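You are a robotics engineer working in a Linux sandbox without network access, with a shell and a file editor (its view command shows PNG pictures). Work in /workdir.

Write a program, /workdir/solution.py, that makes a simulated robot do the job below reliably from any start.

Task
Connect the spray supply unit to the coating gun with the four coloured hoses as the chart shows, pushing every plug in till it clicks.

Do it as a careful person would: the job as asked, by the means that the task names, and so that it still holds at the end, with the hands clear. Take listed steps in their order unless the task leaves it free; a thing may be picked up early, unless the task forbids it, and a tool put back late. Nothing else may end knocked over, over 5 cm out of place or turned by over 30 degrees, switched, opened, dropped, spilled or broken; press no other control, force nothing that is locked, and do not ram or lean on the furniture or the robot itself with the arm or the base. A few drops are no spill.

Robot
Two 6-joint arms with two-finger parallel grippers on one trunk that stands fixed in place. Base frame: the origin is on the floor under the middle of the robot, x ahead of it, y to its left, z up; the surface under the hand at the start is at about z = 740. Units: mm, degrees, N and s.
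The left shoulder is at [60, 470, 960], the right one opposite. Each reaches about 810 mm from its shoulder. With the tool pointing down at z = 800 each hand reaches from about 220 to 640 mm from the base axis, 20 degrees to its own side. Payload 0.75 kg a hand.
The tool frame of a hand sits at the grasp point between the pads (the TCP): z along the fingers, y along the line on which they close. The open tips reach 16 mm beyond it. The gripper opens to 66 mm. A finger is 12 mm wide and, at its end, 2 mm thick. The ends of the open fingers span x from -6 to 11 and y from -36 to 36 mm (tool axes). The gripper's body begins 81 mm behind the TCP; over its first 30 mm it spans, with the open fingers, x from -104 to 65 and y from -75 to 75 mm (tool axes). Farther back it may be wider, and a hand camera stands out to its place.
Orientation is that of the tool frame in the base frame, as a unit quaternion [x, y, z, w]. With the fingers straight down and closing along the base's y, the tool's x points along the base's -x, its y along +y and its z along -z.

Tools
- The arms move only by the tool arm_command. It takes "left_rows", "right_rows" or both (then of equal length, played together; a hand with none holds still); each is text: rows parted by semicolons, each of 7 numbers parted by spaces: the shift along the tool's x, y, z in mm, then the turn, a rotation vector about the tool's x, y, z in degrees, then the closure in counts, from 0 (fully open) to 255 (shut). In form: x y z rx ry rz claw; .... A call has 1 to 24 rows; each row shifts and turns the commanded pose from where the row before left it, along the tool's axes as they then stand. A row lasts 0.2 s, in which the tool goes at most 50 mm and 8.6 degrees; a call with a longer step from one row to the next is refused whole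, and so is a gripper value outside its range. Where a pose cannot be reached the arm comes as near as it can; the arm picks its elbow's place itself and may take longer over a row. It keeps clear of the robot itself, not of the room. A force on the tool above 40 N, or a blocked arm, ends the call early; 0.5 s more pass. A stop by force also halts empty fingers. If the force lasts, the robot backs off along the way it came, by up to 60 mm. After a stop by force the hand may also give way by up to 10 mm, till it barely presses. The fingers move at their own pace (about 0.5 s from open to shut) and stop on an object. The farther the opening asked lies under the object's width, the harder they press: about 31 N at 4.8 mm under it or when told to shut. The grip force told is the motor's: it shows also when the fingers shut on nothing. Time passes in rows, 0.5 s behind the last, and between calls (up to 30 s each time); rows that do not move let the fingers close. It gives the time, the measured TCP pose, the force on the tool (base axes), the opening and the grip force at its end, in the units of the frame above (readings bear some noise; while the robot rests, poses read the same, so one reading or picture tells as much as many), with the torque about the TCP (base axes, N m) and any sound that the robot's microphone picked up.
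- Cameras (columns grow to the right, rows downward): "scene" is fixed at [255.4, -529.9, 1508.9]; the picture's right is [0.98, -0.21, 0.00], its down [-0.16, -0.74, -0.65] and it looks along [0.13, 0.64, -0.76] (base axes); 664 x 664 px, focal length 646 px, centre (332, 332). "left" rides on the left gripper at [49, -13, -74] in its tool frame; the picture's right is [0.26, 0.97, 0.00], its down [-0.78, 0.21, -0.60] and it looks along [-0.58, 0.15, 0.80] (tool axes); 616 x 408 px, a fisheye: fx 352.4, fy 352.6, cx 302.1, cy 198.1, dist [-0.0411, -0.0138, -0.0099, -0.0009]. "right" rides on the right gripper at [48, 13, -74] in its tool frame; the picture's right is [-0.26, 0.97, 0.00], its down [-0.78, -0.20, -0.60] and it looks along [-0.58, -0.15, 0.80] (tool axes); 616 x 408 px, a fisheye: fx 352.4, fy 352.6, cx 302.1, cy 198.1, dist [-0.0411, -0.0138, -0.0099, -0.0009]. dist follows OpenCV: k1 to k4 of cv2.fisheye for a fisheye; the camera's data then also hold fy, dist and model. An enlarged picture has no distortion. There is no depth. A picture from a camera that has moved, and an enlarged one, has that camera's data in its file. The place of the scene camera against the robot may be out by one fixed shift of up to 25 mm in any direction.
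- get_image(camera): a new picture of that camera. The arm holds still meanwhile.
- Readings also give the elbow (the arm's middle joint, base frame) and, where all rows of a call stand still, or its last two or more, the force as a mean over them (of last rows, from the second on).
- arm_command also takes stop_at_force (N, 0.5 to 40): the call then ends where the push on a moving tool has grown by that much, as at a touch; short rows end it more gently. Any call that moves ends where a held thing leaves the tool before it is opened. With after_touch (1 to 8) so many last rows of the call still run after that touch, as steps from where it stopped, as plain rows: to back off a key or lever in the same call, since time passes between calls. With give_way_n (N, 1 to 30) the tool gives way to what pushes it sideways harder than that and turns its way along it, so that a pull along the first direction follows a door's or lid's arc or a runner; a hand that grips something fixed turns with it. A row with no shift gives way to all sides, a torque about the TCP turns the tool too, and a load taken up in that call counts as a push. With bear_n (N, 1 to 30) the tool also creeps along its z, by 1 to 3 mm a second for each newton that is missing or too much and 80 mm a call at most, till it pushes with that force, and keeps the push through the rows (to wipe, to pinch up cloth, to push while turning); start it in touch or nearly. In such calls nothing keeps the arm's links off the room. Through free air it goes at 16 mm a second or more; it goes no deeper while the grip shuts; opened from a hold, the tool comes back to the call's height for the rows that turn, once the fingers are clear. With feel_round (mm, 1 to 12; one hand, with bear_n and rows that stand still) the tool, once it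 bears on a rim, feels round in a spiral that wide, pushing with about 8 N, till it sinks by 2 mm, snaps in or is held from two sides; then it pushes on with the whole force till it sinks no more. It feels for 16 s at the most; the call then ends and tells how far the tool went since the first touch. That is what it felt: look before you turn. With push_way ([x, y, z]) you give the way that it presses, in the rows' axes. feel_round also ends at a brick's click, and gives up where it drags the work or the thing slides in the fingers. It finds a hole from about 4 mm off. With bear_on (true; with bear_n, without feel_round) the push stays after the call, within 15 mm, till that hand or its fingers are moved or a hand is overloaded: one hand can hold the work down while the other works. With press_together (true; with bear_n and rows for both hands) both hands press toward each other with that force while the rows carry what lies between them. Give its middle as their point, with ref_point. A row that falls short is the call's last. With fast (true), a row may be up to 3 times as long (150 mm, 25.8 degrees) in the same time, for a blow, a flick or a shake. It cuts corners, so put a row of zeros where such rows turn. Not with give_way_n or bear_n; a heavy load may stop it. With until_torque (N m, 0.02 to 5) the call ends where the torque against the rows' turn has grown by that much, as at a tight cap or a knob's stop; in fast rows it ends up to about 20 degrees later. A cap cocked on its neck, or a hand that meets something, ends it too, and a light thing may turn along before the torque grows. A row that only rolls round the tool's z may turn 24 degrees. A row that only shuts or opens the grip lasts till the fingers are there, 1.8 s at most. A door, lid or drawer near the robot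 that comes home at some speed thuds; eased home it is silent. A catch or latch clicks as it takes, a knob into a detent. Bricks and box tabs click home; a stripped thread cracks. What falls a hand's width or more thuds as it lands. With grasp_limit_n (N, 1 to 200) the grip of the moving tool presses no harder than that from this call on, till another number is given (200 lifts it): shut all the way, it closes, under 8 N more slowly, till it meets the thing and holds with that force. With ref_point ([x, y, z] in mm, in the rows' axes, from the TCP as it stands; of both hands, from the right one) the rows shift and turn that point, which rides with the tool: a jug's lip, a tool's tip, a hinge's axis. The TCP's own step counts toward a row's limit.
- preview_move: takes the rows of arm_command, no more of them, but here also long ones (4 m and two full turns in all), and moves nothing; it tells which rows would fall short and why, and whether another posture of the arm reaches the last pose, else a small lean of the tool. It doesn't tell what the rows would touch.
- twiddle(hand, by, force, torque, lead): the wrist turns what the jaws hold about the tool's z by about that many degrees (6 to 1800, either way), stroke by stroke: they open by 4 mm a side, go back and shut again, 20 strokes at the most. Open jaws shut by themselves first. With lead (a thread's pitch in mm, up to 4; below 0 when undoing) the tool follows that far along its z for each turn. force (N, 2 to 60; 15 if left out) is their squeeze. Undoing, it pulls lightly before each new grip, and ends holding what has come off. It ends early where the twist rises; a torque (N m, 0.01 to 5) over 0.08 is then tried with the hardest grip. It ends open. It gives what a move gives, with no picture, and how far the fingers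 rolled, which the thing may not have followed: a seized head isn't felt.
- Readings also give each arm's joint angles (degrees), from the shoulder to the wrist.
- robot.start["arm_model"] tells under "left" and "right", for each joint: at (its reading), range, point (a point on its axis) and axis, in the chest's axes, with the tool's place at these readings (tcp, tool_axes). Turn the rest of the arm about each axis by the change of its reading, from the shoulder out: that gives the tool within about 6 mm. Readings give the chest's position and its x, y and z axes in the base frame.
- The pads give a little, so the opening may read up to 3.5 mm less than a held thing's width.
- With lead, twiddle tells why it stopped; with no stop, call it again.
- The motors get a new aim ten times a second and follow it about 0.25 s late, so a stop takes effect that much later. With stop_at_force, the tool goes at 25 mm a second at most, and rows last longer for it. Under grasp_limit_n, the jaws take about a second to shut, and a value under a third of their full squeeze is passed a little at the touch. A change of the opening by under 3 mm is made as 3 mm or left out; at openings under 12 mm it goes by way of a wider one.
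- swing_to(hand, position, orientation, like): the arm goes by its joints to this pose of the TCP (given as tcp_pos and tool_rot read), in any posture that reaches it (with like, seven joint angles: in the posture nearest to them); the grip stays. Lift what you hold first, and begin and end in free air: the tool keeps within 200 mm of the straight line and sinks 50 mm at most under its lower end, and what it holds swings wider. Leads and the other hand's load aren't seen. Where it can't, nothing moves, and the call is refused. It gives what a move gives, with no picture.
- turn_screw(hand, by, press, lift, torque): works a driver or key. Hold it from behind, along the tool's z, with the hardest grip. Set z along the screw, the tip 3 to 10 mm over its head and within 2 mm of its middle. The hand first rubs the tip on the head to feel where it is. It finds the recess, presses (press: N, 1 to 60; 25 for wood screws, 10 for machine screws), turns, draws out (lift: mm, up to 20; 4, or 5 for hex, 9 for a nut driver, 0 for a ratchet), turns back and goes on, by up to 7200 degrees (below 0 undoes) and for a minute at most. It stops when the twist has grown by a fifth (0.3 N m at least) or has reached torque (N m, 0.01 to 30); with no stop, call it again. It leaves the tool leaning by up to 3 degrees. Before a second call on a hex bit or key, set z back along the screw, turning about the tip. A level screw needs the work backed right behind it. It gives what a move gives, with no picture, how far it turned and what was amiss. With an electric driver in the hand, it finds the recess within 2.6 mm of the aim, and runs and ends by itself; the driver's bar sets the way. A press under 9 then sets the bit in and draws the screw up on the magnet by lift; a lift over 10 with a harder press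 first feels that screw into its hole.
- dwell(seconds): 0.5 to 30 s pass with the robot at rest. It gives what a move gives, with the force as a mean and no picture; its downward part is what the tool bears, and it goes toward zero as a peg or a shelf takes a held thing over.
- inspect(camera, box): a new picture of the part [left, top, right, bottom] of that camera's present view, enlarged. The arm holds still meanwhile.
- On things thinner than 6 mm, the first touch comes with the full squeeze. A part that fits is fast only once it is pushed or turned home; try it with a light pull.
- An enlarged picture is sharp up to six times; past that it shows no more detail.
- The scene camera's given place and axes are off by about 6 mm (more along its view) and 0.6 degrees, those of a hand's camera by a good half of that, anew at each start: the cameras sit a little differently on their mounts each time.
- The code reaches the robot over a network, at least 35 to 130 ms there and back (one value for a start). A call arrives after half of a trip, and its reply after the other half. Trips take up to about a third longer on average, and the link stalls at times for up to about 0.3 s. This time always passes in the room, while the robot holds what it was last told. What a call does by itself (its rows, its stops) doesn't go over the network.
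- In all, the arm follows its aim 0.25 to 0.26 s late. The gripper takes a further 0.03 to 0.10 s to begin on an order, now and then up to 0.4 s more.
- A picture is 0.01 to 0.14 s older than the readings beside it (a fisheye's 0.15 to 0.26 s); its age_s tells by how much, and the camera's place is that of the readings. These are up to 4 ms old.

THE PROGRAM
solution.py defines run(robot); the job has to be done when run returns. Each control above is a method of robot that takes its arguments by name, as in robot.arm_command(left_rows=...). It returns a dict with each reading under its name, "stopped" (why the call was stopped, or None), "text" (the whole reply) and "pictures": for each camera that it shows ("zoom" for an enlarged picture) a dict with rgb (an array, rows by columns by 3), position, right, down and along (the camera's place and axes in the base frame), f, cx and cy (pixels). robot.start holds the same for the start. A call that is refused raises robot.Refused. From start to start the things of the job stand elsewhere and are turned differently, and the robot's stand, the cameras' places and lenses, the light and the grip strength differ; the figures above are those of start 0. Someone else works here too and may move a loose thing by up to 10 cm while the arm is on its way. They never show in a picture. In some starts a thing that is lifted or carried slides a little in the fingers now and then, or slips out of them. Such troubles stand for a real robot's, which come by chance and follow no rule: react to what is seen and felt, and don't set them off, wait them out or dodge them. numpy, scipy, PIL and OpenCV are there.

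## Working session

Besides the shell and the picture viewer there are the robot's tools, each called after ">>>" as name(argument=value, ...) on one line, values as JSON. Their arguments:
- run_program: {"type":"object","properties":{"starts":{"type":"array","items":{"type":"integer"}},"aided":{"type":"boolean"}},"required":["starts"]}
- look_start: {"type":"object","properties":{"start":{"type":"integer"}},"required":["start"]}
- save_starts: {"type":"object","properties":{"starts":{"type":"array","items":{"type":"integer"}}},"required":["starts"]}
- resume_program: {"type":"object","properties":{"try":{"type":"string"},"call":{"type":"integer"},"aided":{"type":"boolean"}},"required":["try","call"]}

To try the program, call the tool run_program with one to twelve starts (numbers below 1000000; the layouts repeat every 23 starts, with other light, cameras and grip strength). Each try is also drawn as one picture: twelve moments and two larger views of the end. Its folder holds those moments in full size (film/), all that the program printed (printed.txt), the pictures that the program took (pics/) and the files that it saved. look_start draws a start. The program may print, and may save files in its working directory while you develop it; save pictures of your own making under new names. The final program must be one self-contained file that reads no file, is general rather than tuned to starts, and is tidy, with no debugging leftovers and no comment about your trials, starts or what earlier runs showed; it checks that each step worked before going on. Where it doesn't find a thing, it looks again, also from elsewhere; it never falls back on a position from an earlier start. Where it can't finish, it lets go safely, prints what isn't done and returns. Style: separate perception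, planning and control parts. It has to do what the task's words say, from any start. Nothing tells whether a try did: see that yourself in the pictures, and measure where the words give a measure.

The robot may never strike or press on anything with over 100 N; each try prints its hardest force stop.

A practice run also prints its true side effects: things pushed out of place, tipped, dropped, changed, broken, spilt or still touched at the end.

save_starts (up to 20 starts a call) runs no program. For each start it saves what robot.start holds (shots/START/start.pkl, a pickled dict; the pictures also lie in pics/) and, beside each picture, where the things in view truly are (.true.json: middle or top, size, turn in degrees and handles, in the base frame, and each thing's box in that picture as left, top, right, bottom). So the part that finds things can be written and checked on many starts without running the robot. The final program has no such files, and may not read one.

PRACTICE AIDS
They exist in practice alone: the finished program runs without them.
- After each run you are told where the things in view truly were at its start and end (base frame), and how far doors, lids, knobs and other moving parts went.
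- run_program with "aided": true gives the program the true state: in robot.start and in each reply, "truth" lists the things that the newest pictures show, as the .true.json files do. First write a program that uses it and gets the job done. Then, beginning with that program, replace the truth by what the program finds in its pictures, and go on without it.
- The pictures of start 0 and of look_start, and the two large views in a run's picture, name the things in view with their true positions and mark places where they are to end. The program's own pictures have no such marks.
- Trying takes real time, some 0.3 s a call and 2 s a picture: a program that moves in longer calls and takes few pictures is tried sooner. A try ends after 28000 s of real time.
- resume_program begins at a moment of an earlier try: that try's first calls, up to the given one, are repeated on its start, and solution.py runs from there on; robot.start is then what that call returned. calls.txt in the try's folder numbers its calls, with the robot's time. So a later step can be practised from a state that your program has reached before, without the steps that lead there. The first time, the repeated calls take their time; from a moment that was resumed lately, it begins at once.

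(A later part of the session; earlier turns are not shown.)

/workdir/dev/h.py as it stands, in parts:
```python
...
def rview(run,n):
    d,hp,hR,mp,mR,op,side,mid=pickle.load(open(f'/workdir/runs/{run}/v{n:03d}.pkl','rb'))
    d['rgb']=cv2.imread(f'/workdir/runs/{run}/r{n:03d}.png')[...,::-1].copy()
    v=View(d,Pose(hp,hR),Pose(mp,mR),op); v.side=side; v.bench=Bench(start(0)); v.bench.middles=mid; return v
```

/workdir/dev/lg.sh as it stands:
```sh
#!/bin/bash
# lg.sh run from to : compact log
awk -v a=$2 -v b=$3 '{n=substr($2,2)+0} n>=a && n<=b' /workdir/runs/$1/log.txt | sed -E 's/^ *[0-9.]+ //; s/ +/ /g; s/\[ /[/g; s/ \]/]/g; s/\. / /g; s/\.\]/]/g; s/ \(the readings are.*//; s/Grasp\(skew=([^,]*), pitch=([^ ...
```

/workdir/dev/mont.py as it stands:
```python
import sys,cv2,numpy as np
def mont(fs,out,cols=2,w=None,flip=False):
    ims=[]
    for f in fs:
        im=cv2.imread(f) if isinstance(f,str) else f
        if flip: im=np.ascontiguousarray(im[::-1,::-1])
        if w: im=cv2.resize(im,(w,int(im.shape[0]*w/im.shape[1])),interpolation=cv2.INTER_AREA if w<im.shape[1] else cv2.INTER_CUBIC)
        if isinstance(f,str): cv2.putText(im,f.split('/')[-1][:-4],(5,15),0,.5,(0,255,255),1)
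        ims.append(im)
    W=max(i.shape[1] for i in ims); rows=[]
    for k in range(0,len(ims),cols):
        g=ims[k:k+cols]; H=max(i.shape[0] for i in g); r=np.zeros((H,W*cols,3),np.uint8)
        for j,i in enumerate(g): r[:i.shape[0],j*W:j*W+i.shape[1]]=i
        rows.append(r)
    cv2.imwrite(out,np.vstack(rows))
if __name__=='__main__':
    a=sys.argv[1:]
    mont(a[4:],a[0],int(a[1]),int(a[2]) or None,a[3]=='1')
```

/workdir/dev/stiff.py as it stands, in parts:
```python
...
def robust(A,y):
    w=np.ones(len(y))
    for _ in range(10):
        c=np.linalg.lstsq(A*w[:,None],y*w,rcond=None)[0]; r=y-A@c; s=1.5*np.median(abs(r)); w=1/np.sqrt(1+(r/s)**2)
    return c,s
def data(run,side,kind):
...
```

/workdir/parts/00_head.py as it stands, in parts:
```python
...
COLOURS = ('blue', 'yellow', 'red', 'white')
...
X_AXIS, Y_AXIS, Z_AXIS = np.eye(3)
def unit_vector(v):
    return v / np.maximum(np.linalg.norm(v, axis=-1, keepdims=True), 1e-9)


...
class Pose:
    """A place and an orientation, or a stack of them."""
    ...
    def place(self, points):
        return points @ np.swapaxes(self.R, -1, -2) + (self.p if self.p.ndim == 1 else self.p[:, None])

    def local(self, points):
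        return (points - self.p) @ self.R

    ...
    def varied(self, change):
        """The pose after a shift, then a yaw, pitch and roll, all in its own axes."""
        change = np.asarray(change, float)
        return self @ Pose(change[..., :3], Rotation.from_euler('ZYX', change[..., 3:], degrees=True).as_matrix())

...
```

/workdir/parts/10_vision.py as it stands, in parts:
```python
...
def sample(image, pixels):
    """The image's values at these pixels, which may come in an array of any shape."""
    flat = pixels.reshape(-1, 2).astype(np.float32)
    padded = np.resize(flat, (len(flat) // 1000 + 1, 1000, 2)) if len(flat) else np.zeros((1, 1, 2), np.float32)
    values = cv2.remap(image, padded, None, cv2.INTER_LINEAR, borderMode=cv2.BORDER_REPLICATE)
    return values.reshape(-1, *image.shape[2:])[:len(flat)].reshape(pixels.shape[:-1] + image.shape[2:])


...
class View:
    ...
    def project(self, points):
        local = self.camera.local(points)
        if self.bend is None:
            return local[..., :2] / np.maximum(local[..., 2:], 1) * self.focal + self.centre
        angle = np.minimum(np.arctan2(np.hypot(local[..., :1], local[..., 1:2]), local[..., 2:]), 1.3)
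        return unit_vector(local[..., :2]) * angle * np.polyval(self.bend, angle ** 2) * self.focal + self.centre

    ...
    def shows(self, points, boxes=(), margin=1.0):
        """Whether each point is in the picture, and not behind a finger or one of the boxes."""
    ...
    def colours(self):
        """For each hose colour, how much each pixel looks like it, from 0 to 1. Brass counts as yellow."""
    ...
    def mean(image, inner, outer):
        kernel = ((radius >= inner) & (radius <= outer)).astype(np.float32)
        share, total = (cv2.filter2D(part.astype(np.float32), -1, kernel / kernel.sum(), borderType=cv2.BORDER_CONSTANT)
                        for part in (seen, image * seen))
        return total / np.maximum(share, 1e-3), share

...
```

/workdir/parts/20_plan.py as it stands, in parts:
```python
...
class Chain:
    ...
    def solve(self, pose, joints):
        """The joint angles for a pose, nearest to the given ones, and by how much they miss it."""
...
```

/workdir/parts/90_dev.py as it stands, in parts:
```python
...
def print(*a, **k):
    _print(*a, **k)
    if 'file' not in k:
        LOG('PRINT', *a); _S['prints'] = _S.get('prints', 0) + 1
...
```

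```bash
cd /workdir/dev && cat > t1.py <<'E'
from stiff import *
for side in (0,1):
  D=[]
  for s in (0,2,3,6,7,10,11,13,14,18,20,21):
    try: Jv,Jw,F,M,dq,b=data(f'022_start{s}',side,'push')
    except Exception as e: continue
    k=np.flatnonzero(np.diff(b[:,0])==1)
    D.append((Jv[k],Jw[k],F[k+1]-F[k],M[k+1]-M[k],dq[k+1]-dq[k]))
  Jv,Jw,F,M,dq=(np.concatenate(x) for x in zip(*D)); print(side,len(F))
  JT=np.concatenate([Jv,Jw],1).transpose(0,2,1)
  for lam in (0,.03,.1,.3,1,3,100):
        B=np.linalg.solve(JT.transpose(0,2,1)@JT+np.diag([0,0,0,1,1,1])*lam,JT.transpose(0,2,1))[:,:3]
        k,s=robust((B*dq[:,None])[...,:5].reshape(-1,5),-F.ravel()); print(' ',lam,k,'res %.2f'%s)
  tau=np.einsum('nij,nj->ni',JT,np.c_[F,M])
  for j in range(6):
        k,s=robust(dq,-tau[:,j]); print('   tau',j,k,'res %.2f'%s)
E
python3 t1.py 2>&1 | tail -30
```

```text
0 285
  0 [ 2.4   2.05  1.94 -0.15  0.65] res 2.83
  0.03 [ 2.49  2.08  2.12 -0.46  0.93] res 2.76
  0.1 [ 2.66  2.16  2.39 -0.83  1.37] res 2.80
  0.3 [ 2.85  2.51  2.73 -0.7   2.33] res 2.74
  1 [2.82 3.08 3.06 1.41 3.75] res 2.82
  3 [2.82 2.98 3.33 2.74 3.78] res 2.83
  100 [2.63 2.75 3.6  5.19 3.27] res 2.77
   tau 0 [ 2.57 -0.06  0.13  0.39 -0.02 -0.03] res 0.55
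   tau 1 [ 0.3   2.04  1.03 -1.1  -0.18 -1.7 ] res 0.91
   tau 2 [ 0.86 -2.27  3.02 -0.77  1.79 -1.7 ] res 1.53
   tau 3 [0.44 0.21 0.23 0.23 0.08 0.15] res 0.16
   tau 4 [-0.08 -0.76  1.32 -0.4   1.32 -0.49] res 0.56
   tau 5 [-0.16  0.21 -0.01  0.19 -0.02  0.25] res 0.13
1 194
  0 [ 2.41  1.46  1.16  0.03 -0.06] res 3.57
  0.03 [ 2.52  1.51  1.3  -0.01  0.07] res 3.64
  0.1 [2.68 1.71 1.56 0.18 0.43] res 3.63
  0.3 [2.54 2.49 1.84 3.41 1.45] res 3.62
  1 [2.36 3.37 1.84 3.61 3.29] res 3.45
  3 [2.52 3.35 1.98 3.   3.39] res 3.28
  100 [2.54 3.16 2.05 3.83 3.1 ] res 3.14
   tau 0 [ 2.77 -0.51 -0.84  0.4  -0.13 -0.07] res 0.66
   tau 1 [ 0.88  0.96  0.64 -1.39  0.67 -1.18] res 1.23
   tau 2 [ 0.77 -2.5   1.54 -0.89  2.48 -0.42] res 2.24
   tau 3 [ 0.27  0.29  0.16  0.51 -0.01  0.45] res 0.18
   tau 4 [-0.06 -0.72  1.73 -0.4   1.65 -0.19] res 0.94
   tau 5 [-0.09  0.04 -0.03  0.23  0.    0.28] res 0.11
```

```bash
cd /workdir && dev/lg.sh 022_start11 186 200 | grep -v "fit_ring"; echo; dev/lg.sh 022_start7 233 246 | grep -v fit_ring; echo;  dev/lg.sh 022_start10 209 218 | grep -v fit_ring; echo; grep -B7 -m1 "was stopped" runs/022_start21/log.txt | cut -c1-170
```

```text
#186 r push 7 off [-6.9 0 -0.2] [0 0.3 -0] dq [-1 0 1 4 1 -3] F [-21.9 -13.8 4.2] [] 
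#187 r push 16 off [-6.2 -0.1 -0.1] [0 0.3 -0] dq [-1 1 0 4 2 -3] F [-23.1 -12.5 5] [] 
#188 r push 24 off [-4.3 -0.2 -0.6] [-0.1 0.1 -0.1] dq [-1 2 -1 -0 1 0] F [-29.7 -13.7 4.5] [] 
#189 r push 30 off [-3.6 -0.1 -0.5] [-0.1 0.1 -0.1] dq [-0 1 2 -0 -2 1] F [-30.7 -12.7 4.8] [] 
#190 [] stopped in row 2 (right hand): force at 40 N
#190 r push 36 off [-1.5 0 -0.6] [0.1 -0.1 -0.1] dq [-1 2 2 3 -6 -4] F [3.9 2.9 -0.5] [] stopped in row 2 (right hand): force at 40 N
#191 r relax [532.2 -76.5 801.5] [6.5 4.6 -6]
#192 [] stopped in row 3 (right hand): force at 40 N
#193 [] stopped in row 3 (right hand): force at 40 N
#193 PRINT red hose to socket 4 of the gun unit: the right arm was stopped: stopped in row 3 (right hand): force at 40 N
#193 CONNECT yellow hose to socket 1 of the gun unit 1
#193 plan left G(0,38,0,-3,28) cost 1.8 True 0
#194 ['heard: pop'] None
#194 r move [270 -500 990] [0 -0 0] err [4.2 -4.2 0.8] [-0.3 -2.2 -1.1] F [12 0 -0.7] open 13.9
#195 l move [327.2 -30.3 820] [-88.9 38 0] err [-1.5 1.4 -6.8] [1 0.2 -0.3] F [-9 12.6 5.5] open 65.8
#196 found v196 yellow [325.8 -121.6 748.3] head -93 match 0.84 TRUE [328.0, -120.0, 749.0] yaw 268.0 tilt 90 ERR [-2.2 -1.6 -0.7]
#196 fit_plug v196 yellow [326.6 -119 750] head -91.8 tilt 0.6 moved [0.8 2.6 1.7] inhand [-32.7 -0.4 104.5] pitch 36.5 sup 0.77 match 0.81 TRUE [328.0, -120.0, 749.0] yaw 268.0 tilt 90 ERR 
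#196 plan left G(0,38,0,-3,28) cost 1.6 True 438
#197 l grip 28 27.8
#198 l move [327.5 -90.7 788.7] [-91.8 38 0] err [2.4 2.1 -0.9] [0.5 -0.3 -0.4] F [-10.2 17.8 5.1] open 27.8
#199 fit_plug v199 yellow [327.1 -117.1 751.2] head -91.5 tilt 0.1 moved [0.6 2 1.3] inhand [0.7 -2 46] pitch 37.6 sup 0.90 match 0.78 TRUE [328.0, -120.0, 749.0] yaw 268.0 tilt 90 ERR [-0.9
#200 l move [327.6 -99.8 775.8] [-91.5 38 0] err [0.3 0.1 -1] [0.4 -0.2 0.1] F [-9.4 17.8 5.7] open 27.8

#233 r push 24 off [-4.4 -0.4 -0.3] [0 -0 -0.1] dq [-0 -1 2 -1 -1 1] F [-25.3 -17.2 4.8] [] 
#234 r push 30 off [-3.6 -0.6 -0.4] [-0 -0.1 0.2] dq [-0 -2 5 -1 -3 -1] F [-29 -20.4 5] [] 
#235 [] stopped in row 2 (right hand): force at 40 N
#235 r push 36 off [-1.3 -0.3 -0.4] [0.1 -0.3 0.1] dq [-1 -2 5 -3 -6 -0] F [1 -1.9 -1.7] [] stopped in row 2 (right hand): force at 40 N
#236 r relax [437.5 14.1 805] [2.2 0.5 -2.9]
#237 [] stopped in row 3 (right hand): force at 40 N
#238 [] stopped in row 3 (right hand): force at 40 N
#238 PRINT yellow hose to socket 1 of the gun unit: the right arm was stopped: stopped in row 3 (right hand): force at 40 N
#238 CONNECT yellow hose to socket 1 of the gun unit 2
#239 r move [277.5 -178.2 961.4] [0 -18 0] err [4.3 -1.1 -2.2] [0.5 -1.1 -0.4] F [12.3 13.4 -0.9] open 65.9
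#241 r move [277.5 -48.2 961.4] [0 -18 0] err [1 0.8 -3.1] [-0 -0.5 0] F [-13.6 -21.7 -5.7] open 65.9
#243 r move [277.5 -308.2 961.4] [0 -18 0] err [-0.9 0.7 2.4] [1.1 -0.1 -0.5] F [12.5 8.3 0.4] open 65.9
#245 r move [189.8 40.1 912.7] [15 6 0] err [0.2 -1.6 -3.3] [-0.5 -1.1 -0.2] F [-4.8 -24.3 -3.2] open 65.9
#246 found v246 yellow [442.2 16.8 748.5] head -6 match 0.73 TRUE [440.0, 19.0, 789.0] yaw 4.0 tilt 92 ERR [2.2 -2.2 -40.5]
#246 plan left G(0,30,0,-3,28) cost 0.6 True 0

#209 l push 7 off [-6.7 -0.2 0.2] [0.3 0.3 -0.2] dq [0 1 -3 2 6 -4] F [-21 16.6 3.1] [] 
#210 l push 16 off [-5.8 -0.3 0.2] [0.3 0.3 -0.2] dq [0 1 -4 2 7 -5] F [-22.2 15.7 1.3] [] 
#211 l push 24 off [-4.4 -0.1 -0.1] [0.2 0.2 -0.2] dq [-0 1 -4 2 4 -4] F [-27 14.2 5.5] [] 
#212 l push 30 off [-3.3 -0.3 0] [0.1 0.1 -0.2] dq [0 0 -2 1 2 -3] F [-34.9 18.3 6.7] [] 
#213 [] stopped in row 2 (left hand): force at 40 N
#213 l push 36 off [-2.1 -0.1 -0.2] [0.3 -0.2 -0.4] dq [1 1 -2 -3 2 -2] F [6.5 -4 2] [] stopped in row 2 (left hand): force at 40 N
#214 l relax [488.8 80.7 804] [22.1 -17.1 -4.6]
#215 [] stopped in row 3 (left hand): force at 40 N
#216 l move [449.5 81.6 806.3] [-0.2 19 -5.2] err [-2 -1.3 -0.6] [-0.2 0.1 -0.2] F [14.2 -14.6 -6.7] open 13.9
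#217 l move [433.6 32.5 789.5] [-58.3 22 0] err [-0.5 -0.1 -0.7] [-0 0.1 -0.1] F [-10.3 11.8 3.9] open 13.9
#218 l move [439.5 23 761.7] [-58.3 22 0] err [0.6 -0.5 1.2] [-0.1 0.2 -0.3] F [-11.8 13.4 6.3] open 13.9

107.3 #59   l grip 0 15.8
108.7 #60   l move [505.9 388.6 810.9] [ 83.5 -15.2   0.1] err [-2.7 -2.3 -5.9] [0.1 1.2 0.1] F [ 0.4 -2.1 -9.9] open 15.8
111.1 #61   l move [439.  284.4 788.4] [ 83.7 -15.    0. ] err [4.1 1.2 1.1] [ 0.2 -0.3  0.2] F [2.2 0.  4.3] open 15.8
112.8 #62     [] stopped in row 5 (left hand): the force on the tool passed its limit at 40 N (the readings are from after the stop); the commanded pose is now the measur
113.9 #63   l move [447.4 278.8 779.4] [ 85.4 -15.6  -2.2] err [ 0.7  1.2 -0.6] [ 0.3 -0.2 -0.1] F [ 8.6 -4.  -5.1] open 15.8
115.1 #64   l move [439.  284.4 788.4] [ 83.7 -15.    0. ] err [ 0.6 -0.6  1.3] [-0.1 -0.3  0.1] F [15.8 -6.8 -8.5] open 15.8
116.8 #65     [] stopped in row 5 (left hand): the force on the tool passed its limit at 40 N (the readings are from after the stop); the commanded pose is now the measur
116.8 #65 PRINT blue hose to socket 1 of the supply unit: the left arm was stopped: stopped in row 5 (left hand): the force on the tool passed its limit at 40 N (the read
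```

```bash
cd /workdir && for s in 0 6 7 11 13 14 20 21; do grep -B3 -E "no longer|not where" runs/022_start$s/log.txt | grep -E "PRINT|fit_plug|found" | sed -E "s/^ *[0-9.]+ /s$s /; s/ +/ /g; s/hose to socket//; s/moved.*sup/sup/" | cut -c1-170; done
```

```text
s0 #157 fit_plug v157 blue [444.5 270.8 748.3] head 78.5 tilt -24.7 sup 0.33 match 0.70 TRUE [448.0, 282.0, 747.0] yaw 87.0 tilt 90 ERR [ -3.5 -11.2 1.3]
s0 #159 PRINT blue  1 of the supply unit: the plug is not where it was expected
s0 #166 fit_plug v166 blue [442.7 273.5 750.2] head 83.1 tilt -13.2 sup 0.35 match 0.28 TRUE [448.0, 282.0, 747.0] yaw 87.0 tilt 90 ERR [-5.3 -8.5 3.2]
s0 #168 PRINT blue  1 of the supply unit: the plug is not where it was expected
s6 #153 fit_plug v153 blue [408.4 -94.6 751.8] head -60.7 tilt 0.3 sup 0.54 match 0.25 TRUE [404.0, -98.0, 749.0] yaw -60.0 tilt 87 ERR [4.4 3.4 2.8]
s6 #155 PRINT blue  3 of the gun unit: the plug is not where it was expected
s7 #142 PRINT blue  3 of the gun unit: the plug is no longer where it was seen
s7 #249 PRINT yellow  1 of the gun unit: the plug is no longer where it was seen
s7 #277 PRINT yellow  1 of the gun unit: the plug is no longer where it was seen
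s11 #152 PRINT blue  3 of the gun unit: the plug is no longer where it was seen
s11 #154 found v154 blue [487.5 -98.4 748.5] head -62 match 0.92 TRUE [492.0, -96.0, 749.0] yaw -61.0 tilt 90 ERR [-4.5 -2.4 -0.5]
s11 #156 PRINT blue  3 of the gun unit: the plug is no longer where it was seen
s13 #303 fit_plug v303 yellow [ 268.5 -101.5 745.9] head -89.0 tilt -16.5 sup 0.34 match 0.71 TRUE [266.0, -119.0, 749.0] yaw 270.0 tilt 90 ERR [ 2.5 17.5 -3.1]
s13 #305 PRINT yellow  1 of the gun unit: the plug is not where it was expected
s14 #184 fit_plug v184 blue [ 318.4 -102.8 747.7] head -117.3 tilt -10.7 sup 0.28 match 0.62 TRUE [322.0, -95.0, 752.0] yaw 252.0 tilt 73 ERR [-3.6 -7.8 -4.3]
s14 #186 PRINT blue  3 of the gun unit: the plug is not where it was expected
s20 #127 PRINT blue  3 of the gun unit: the plug is no longer where it was seen
s20 #129 found v129 blue [ 417.4 -178.7 748.5] head -56 match 0.93 TRUE [409.0, -181.0, 749.0] yaw -57.0 tilt 90 ERR [ 8.4 2.3 -0.5]
s20 #131 PRINT blue  3 of the gun unit: the plug is no longer where it was seen
s20 #183 found v183 blue [ 416.2 -179. 748.4] head -58 match 0.56 TRUE [408.0, -180.0, 749.0] yaw -57.0 tilt 90 ERR [ 8.2 1. -0.6]
s20 #185 PRINT blue  3 of the gun unit: the plug is no longer where it was seen
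s20 #232 found v232 blue [ 414.9 -180.7 748.5] head -58 match 0.57 TRUE [408.0, -180.0, 749.0] yaw -57.0 tilt 90 ERR [ 6.9 -0.7 -0.5]
s20 #234 PRINT blue  3 of the gun unit: the plug is no longer where it was seen
s20 #236 found v236 blue [ 416.5 -179. 748.5] head -58 match 0.56 TRUE [408.0, -180.0, 749.0] yaw -57.0 tilt 90 ERR [ 8.5 1. -0.5]
s20 #238 PRINT blue  3 of the gun unit: the plug is no longer where it was seen
s21 #158 PRINT white  2 of the gun unit: the plug is no longer where it was seen
s21 #160 found v160 white [ 460.6 -178.1 748.5] head -66 match 0.95 TRUE [450.0, -177.0, 749.0] yaw -67.0 tilt 88 ERR [10.6 -1.1 -0.5]
s21 #162 PRINT white  2 of the gun unit: the plug is no longer where it was seen
```

```bash
cd /workdir && python3 dev/mont.py tmp/m.jpg 3 520 0 runs/022_start20/v131.jpg runs/022_start11/v156.jpg runs/022_start21/v162.jpg runs/022_start0/v157.jpg runs/022_start6/v153.jpg runs/022_start13/v303.jpg runs/022_start14/v184.jpg runs/022_start7/v142.jpg runs/022_start7/v246.jpg; dev/lg.sh 022_start0 154 157;  dev/lg.sh 022_start13 300 303
```

```text
#154 found v154 blue [444.3 277.5 748.5] head 86 match 0.74 TRUE [448.0, 282.0, 747.0] yaw 87.0 tilt 90 ERR [-3.7 -4.5 1.5]
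#154 fit_plug v154 blue [443.5 272.9 749.7] head 83.3 tilt -13.2 moved [-0.9 -4.6 1.2] inhand [-35.5 -18.7 113.8] pitch 29.4 sup 0.52 match 0.89 TRUE [448.0, 282.0, 747.0] yaw 87.0 tilt 90 E
#154 plan left G(0,15,-18,-3,22) cost 9.0 True 416
#155 l grip 22 21.6
#156 l move [427.5 262.9 795] [83.3 15 -18] err [-0.1 3.1 -3.1] [0.4 0.3 0.6] F [-11.8 6.4 6.8] open 21.6
#157 fit_plug v157 blue [444.5 270.8 748.3] head 78.5 tilt -24.7 moved [1 -2 -1.3] inhand [6.8 -1.4 46.5] pitch 40.4 sup 0.33 match 0.70 TRUE [448.0, 282.0, 747.0] yaw 87.0 tilt 90 ERR [-3.5
#300 found v300 yellow [267.5 -101.5 748.5] head -95 match 0.68 TRUE [266.0, -119.0, 749.0] yaw 270.0 tilt 90 ERR [1.5 17.5 -0.5]
#300 fit_plug v300 yellow [267.1 -99.4 747.9] head -95.2 tilt -8.4 moved [-0.4 2.1 -0.6] inhand [-22.6 -4.7 97.9] pitch 37.1 sup 0.43 match 0.63 TRUE [266.0, -119.0, 749.0] yaw 270.0 tilt 90
#300 plan left G(-10,22,10,-7,22) cost 12.0 True 806
#301 l grip 22 22.0
#302 l move [263.9 -76.6 792.7] [-105.2 22 10] err [-0.1 1 -1.8] [0.3 0.3 0.2] F [-5.4 16.8 5.2] open 22.0
#303 fit_plug v303 yellow [268.5 -101.5 745.9] head -89.0 tilt -16.5 moved [1.4 -2.1 -2] inhand [-4.2 2.6 51.2] pitch 40.0 sup 0.34 match 0.71 TRUE [266.0, -119.0, 749.0] yaw 270.0 tilt 90 E
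```

View /workdir/tmp/m.jpg

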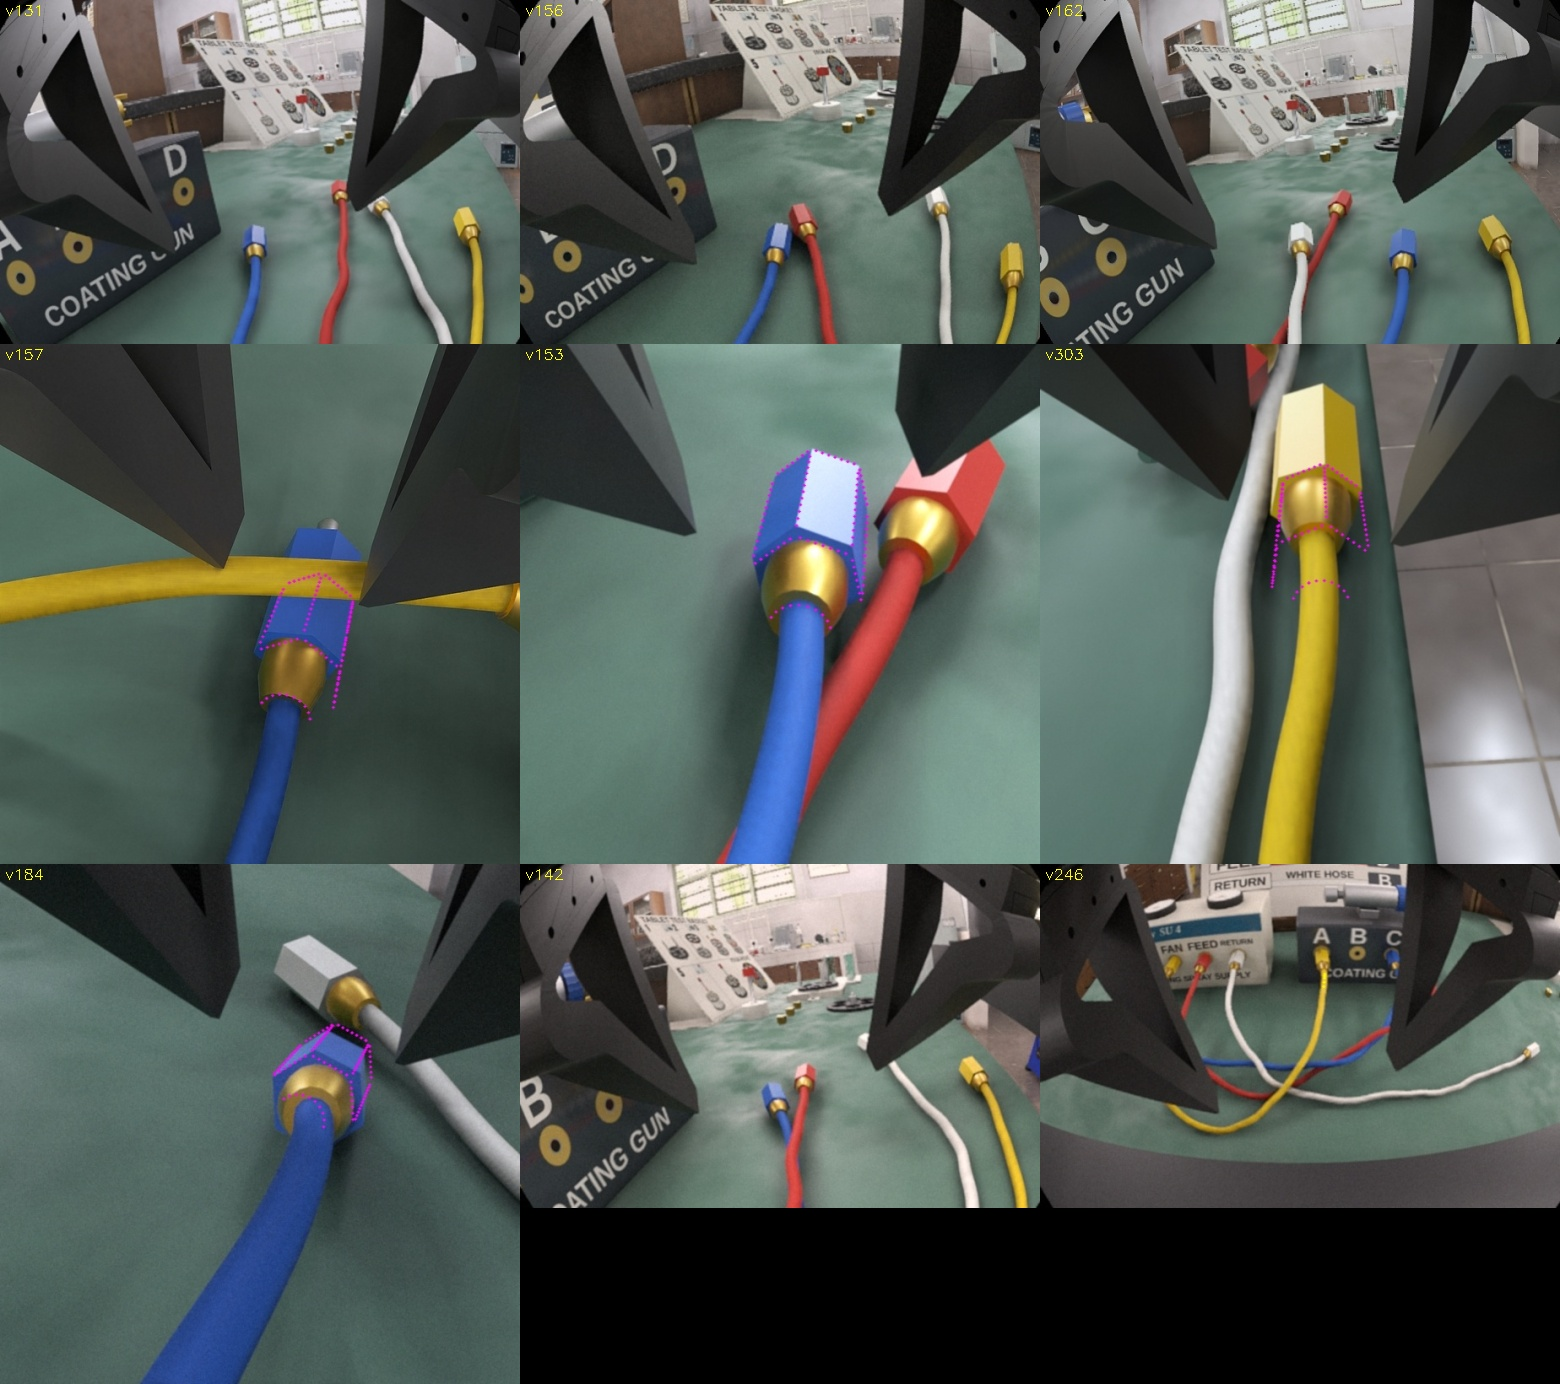

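```bash
cd /workdir && grep -B9 -m1 "no better" runs/022_start14/log.txt | cut -c1-150;  grep -B6 -m1 "did not get" runs/022_start2/log.txt | cut -c1-150; grep -B6 -m1 "did not get" runs/022_start11/log.txt | cut -c1-150; grep -h "plan " runs/022_*/log.txt | grep False | wc -l; grep -h "grip 0" runs/022_*/log.txt | awk '{printf "%s ", $NF}'
```

```text
 46.6 #21   found v21 red [396.2 426.6 748.5] head 87 match 0.95 TRUE [398.0, 428.0, 747.0] yaw 87.0 tilt 90 ERR [-1.8 -1.4  1.5]
 46.6 #21   found v21 white [277.4 380.  748.6] head 94 match 0.94 TRUE [279.0, 382.0, 747.0] yaw 93.0 tilt 90 ERR [-1.6 -2.   1.6]
 46.6 #21 CONNECT blue hose to socket 1 of the supply unit 1
 46.6 #21   plan left Grasp(skew=-20, pitch=38, roll=-10, along=-3, opening=28) cost 10.3 True 0
 52.7 #22   l move [353.3 259.3 820.6] [ 67.7  38.  -10. ] err [ 0.3  1.7 -1.1] [ 0.6 -0.2 -0.1] F [ 1.7 -4.   5.9] open 66.1
 52.7 #23   found v23 blue [401.5 350.5 748.3] head 87 match 0.94 TRUE [403.0, 349.0, 748.0] yaw 89.0 tilt 89 ERR [-1.5  1.5  0.3]
 52.7 #23   fit_plug v23 blue [401.2 347.8 749. ] head 92.2 tilt 2.0 moved [-0.3 -2.7  0.8] inhand [-32.8   2.  116.8] pitch 28.9 sup 0.62 match 0.86 
 52.7 #23   plan left Grasp(skew=0, pitch=0, roll=-20, along=-31, opening=15) cost 5.7 False 119
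 59.2 #24   l move [271.6 312.4 962.3] [  0. -18.   0.] err [-0.5 -0.   1.5] [-0.  -0.   0.1] F [-11.    5.   -4.5] open 66.1
 59.2 #25 PRINT blue hose to socket 1 of the supply unit: there is no better place for the plug
347.9 #235   r move [ 255.9 -182.2  762.3] [-75.1  22.    0. ] err [-0.8  4.6 11.1] [-0.1 -0.1  0.3] F [1.7 5.1 6.1] open 27.8
349.1 #236   r move [ 255.9 -182.2  762.3] [-75.1  22.    0. ] err [-1.7  2.3  9.5] [-0.6 -0.1 -0.2] F [0.5 3.4 3.7] open 27.8
350.1 #237   r move [ 255.9 -182.2  762.3] [-75.1  22.    0. ] err [-1.7  2.   9.3] [-0.6 -0.1 -0.2] F [0.7 5.  5.2] open 27.8
351.1 #238   r move [ 255.9 -182.2  762.3] [-75.1  22.    0. ] err [-1.8  1.8  9.1] [-0.6 -0.1 -0.2] F [1.4 4.5 5. ] open 27.8
352.4 #239   r grip 28 27.8
354.0 #240   r move [ 247.3 -154.5  835.7] [-75.3  22.6  -0.1] err [-0.7  4.7 11.8] [-0.  -0.8 -0. ] F [-0.3 -3.4 -9.9] open 27.8
354.0 #240 PRINT white hose to socket 2 of the gun unit: the right arm did not get to its place
262.7 #163   r move [ 480.2 -125.1  764.6] [-55.8  22.   10. ] err [1.9 5.  7.5] [ 0.4 -0.7  0.5] F [-11.  -10.1  11. ] open 28.2
263.7 #164   r move [ 480.2 -125.1  764.6] [-55.8  22.   10. ] err [1.5 4.5 6.7] [ 1.  -0.9 -0. ] F [ 7.6 10.5 11.3] open 28.5
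264.7 #165   r move [ 480.2 -125.1  764.6] [-55.8  22.   10. ] err [-0.   2.7  7.2] [ 0.4 -0.3 -0.3] F [-7.5 -4.9 13.5] open 28.1
265.7 #166   r move [ 480.2 -125.1  764.6] [-55.8  22.   10. ] err [0.5 2.3 7.1] [-0.  -0.4  0.3] F [ 0.   3.7 14.9] open 28.1
266.9 #167   r grip 28 27.9
268.5 #168   r move [ 456.2 -108.1  835.2] [-55.5  22.2  10.3] err [ -3.5  -3.3 -10.3] [-0.9  0.8  0.1] F [ 4.3  2.5 -8.7] open 28.0
268.5 #168 PRINT red hose to socket 4 of the gun unit: the right arm did not get to its place
16
15.4 14.0 16.0 15.7 15.2 15.5 15.8 15.8 15.5 15.5 15.5 15.8 15.8 15.8 4.5 15.3 15.8 15.8 15.8 14.0 14.0 15.5 13.8 15.9 15.9 15.6 15.8 15.3 15.9 15.7 14.0 15.7 14.7 15.7 15.4 15.8 16.0 15.8 16.0 15.0 13.9 13.9 13.9 15.4 13.9 15.8 15.8 13.9 15.7 13.8 15.2 15.0 14.1 16.0 15.7 15.7 15.4 5.1 13.8 13.9 15.8 15.1 15.9 15.8 15.1 15.8 15.4 15.8 15.9 15.6 16.1 15.9 14.7 15.9 15.9 14.0 15.9 13.9 15.8 15.4 15.9 14.2 13.9 16.1 13.9 15.4 15.9 15.9 15.9 15.7 14.6 13.8 13.8 
```

```bash
cd /workdir/dev && cat > t2.py <<'E'
from lay import *
def nums(s): return np.array(re.findall(r'-?\d+\.?\d*',s),float)
D={c:[] for c in COLOURS}
for d in sorted(glob.glob('/workdir/runs/022_*'))+sorted(glob.glob('/workdir/runs/015_*')):
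    for l in open(d+'/log.txt'):
        m=re.search(r'fit_plug v(\d+) (\w+)',l)
        if not m or nums(l.split('sup')[1])[0]<0.5: continue
        v=rview(d.split('/')[-1],int(m[1])); p=nums(l[m.end():])[:5]; P=Pose(p[:3]).varied([0,0,0,p[3],-p[4],0])
        e=P.local(v.eye); up=unit_vector(e*[0,1,1]); sd=np.cross(X_AXIS,up)
        pts=np.array([[x*X_AXIS+7*(np.cos(a)*up+np.sin(a)*sd) for x in (-3,2,7)] for a in np.radians([-45,-20,20,45])]); W=P.place(pts.reshape(-1,3))
        ok=v.shows(W).reshape(4,3).all(1); c=np.median(sample(v.rgb.astype(np.float32),v.project(W)).reshape(4,3,3),1); val=sample(v.colours[m[2]],v.project(W)).reshape(4,3).mean(1)
        D[m[2]]+=[(*x,y,int(d.split('start')[1])) for x,y in zip(c[ok],val[ok])]
for c,a in D.items():
    a=np.array(a); bad=a[(a[:,3]<0.5)&(a[:,:3].max(1)>150)]; print(c,len(a),'bad',(a[:,3]<.5).sum(),'bright bad',len(bad))
    if c!='white': print([tuple(x) for x in bad[:,:3].astype(int).tolist()[::max(1,len(bad)//14)]])
    else:
        b=a[a[:,:3].max(1)>150]; 
        for n,x in (('b-r',b[:,2]-b[:,0]),('r-g',b[:,0]-b[:,1]),('min(rg)-b',b[:,:2].min(1)-b[:,2])): print(n,np.percentile(x,[0,2,50,98,100]))
        print([tuple(x) for x in a[a[:,3]<.5][:,:3].astype(int).tolist()[::12]])
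E
python3 t2.py
```

```text
blue 1055 bad 24 bright bad 23
[(164, 138, 46), (152, 167, 217), (204, 215, 250), (222, 231, 254), (229, 236, 254), (163, 176, 213), (160, 173, 210), (147, 160, 199), (182, 188, 210), (178, 183, 212), (158, 167, 201), (215, 231, 253), (206, 225, 254), (200, 221, 254), (201, 218, 254), (193, 211, 254), (185, 206, 254), (184, 183, 220), (176, 178, 212), (136, 148, 189), (133, 144, 186), (125, 136, 173), (142, 152, 186)]
yellow 649 bad 3 bright bad 3
[(213, 195, 150), (252, 236, 183), (252, 234, 182)]
red 930 bad 6 bright bad 6
[(216, 184, 187), (255, 227, 225), (254, 226, 223), (223, 186, 190), (225, 193, 198), (221, 183, 183)]
white 625 bad 7 bright bad 0
b-r [-25.68 -20.43  -2.51   7.04   9.73]
r-g [-7.17 -5.1   1.39 11.86 15.78]
min(rg)-b [-9.73 -7.04  1.    9.07 10.48]
[(55, 55, 54)]
```

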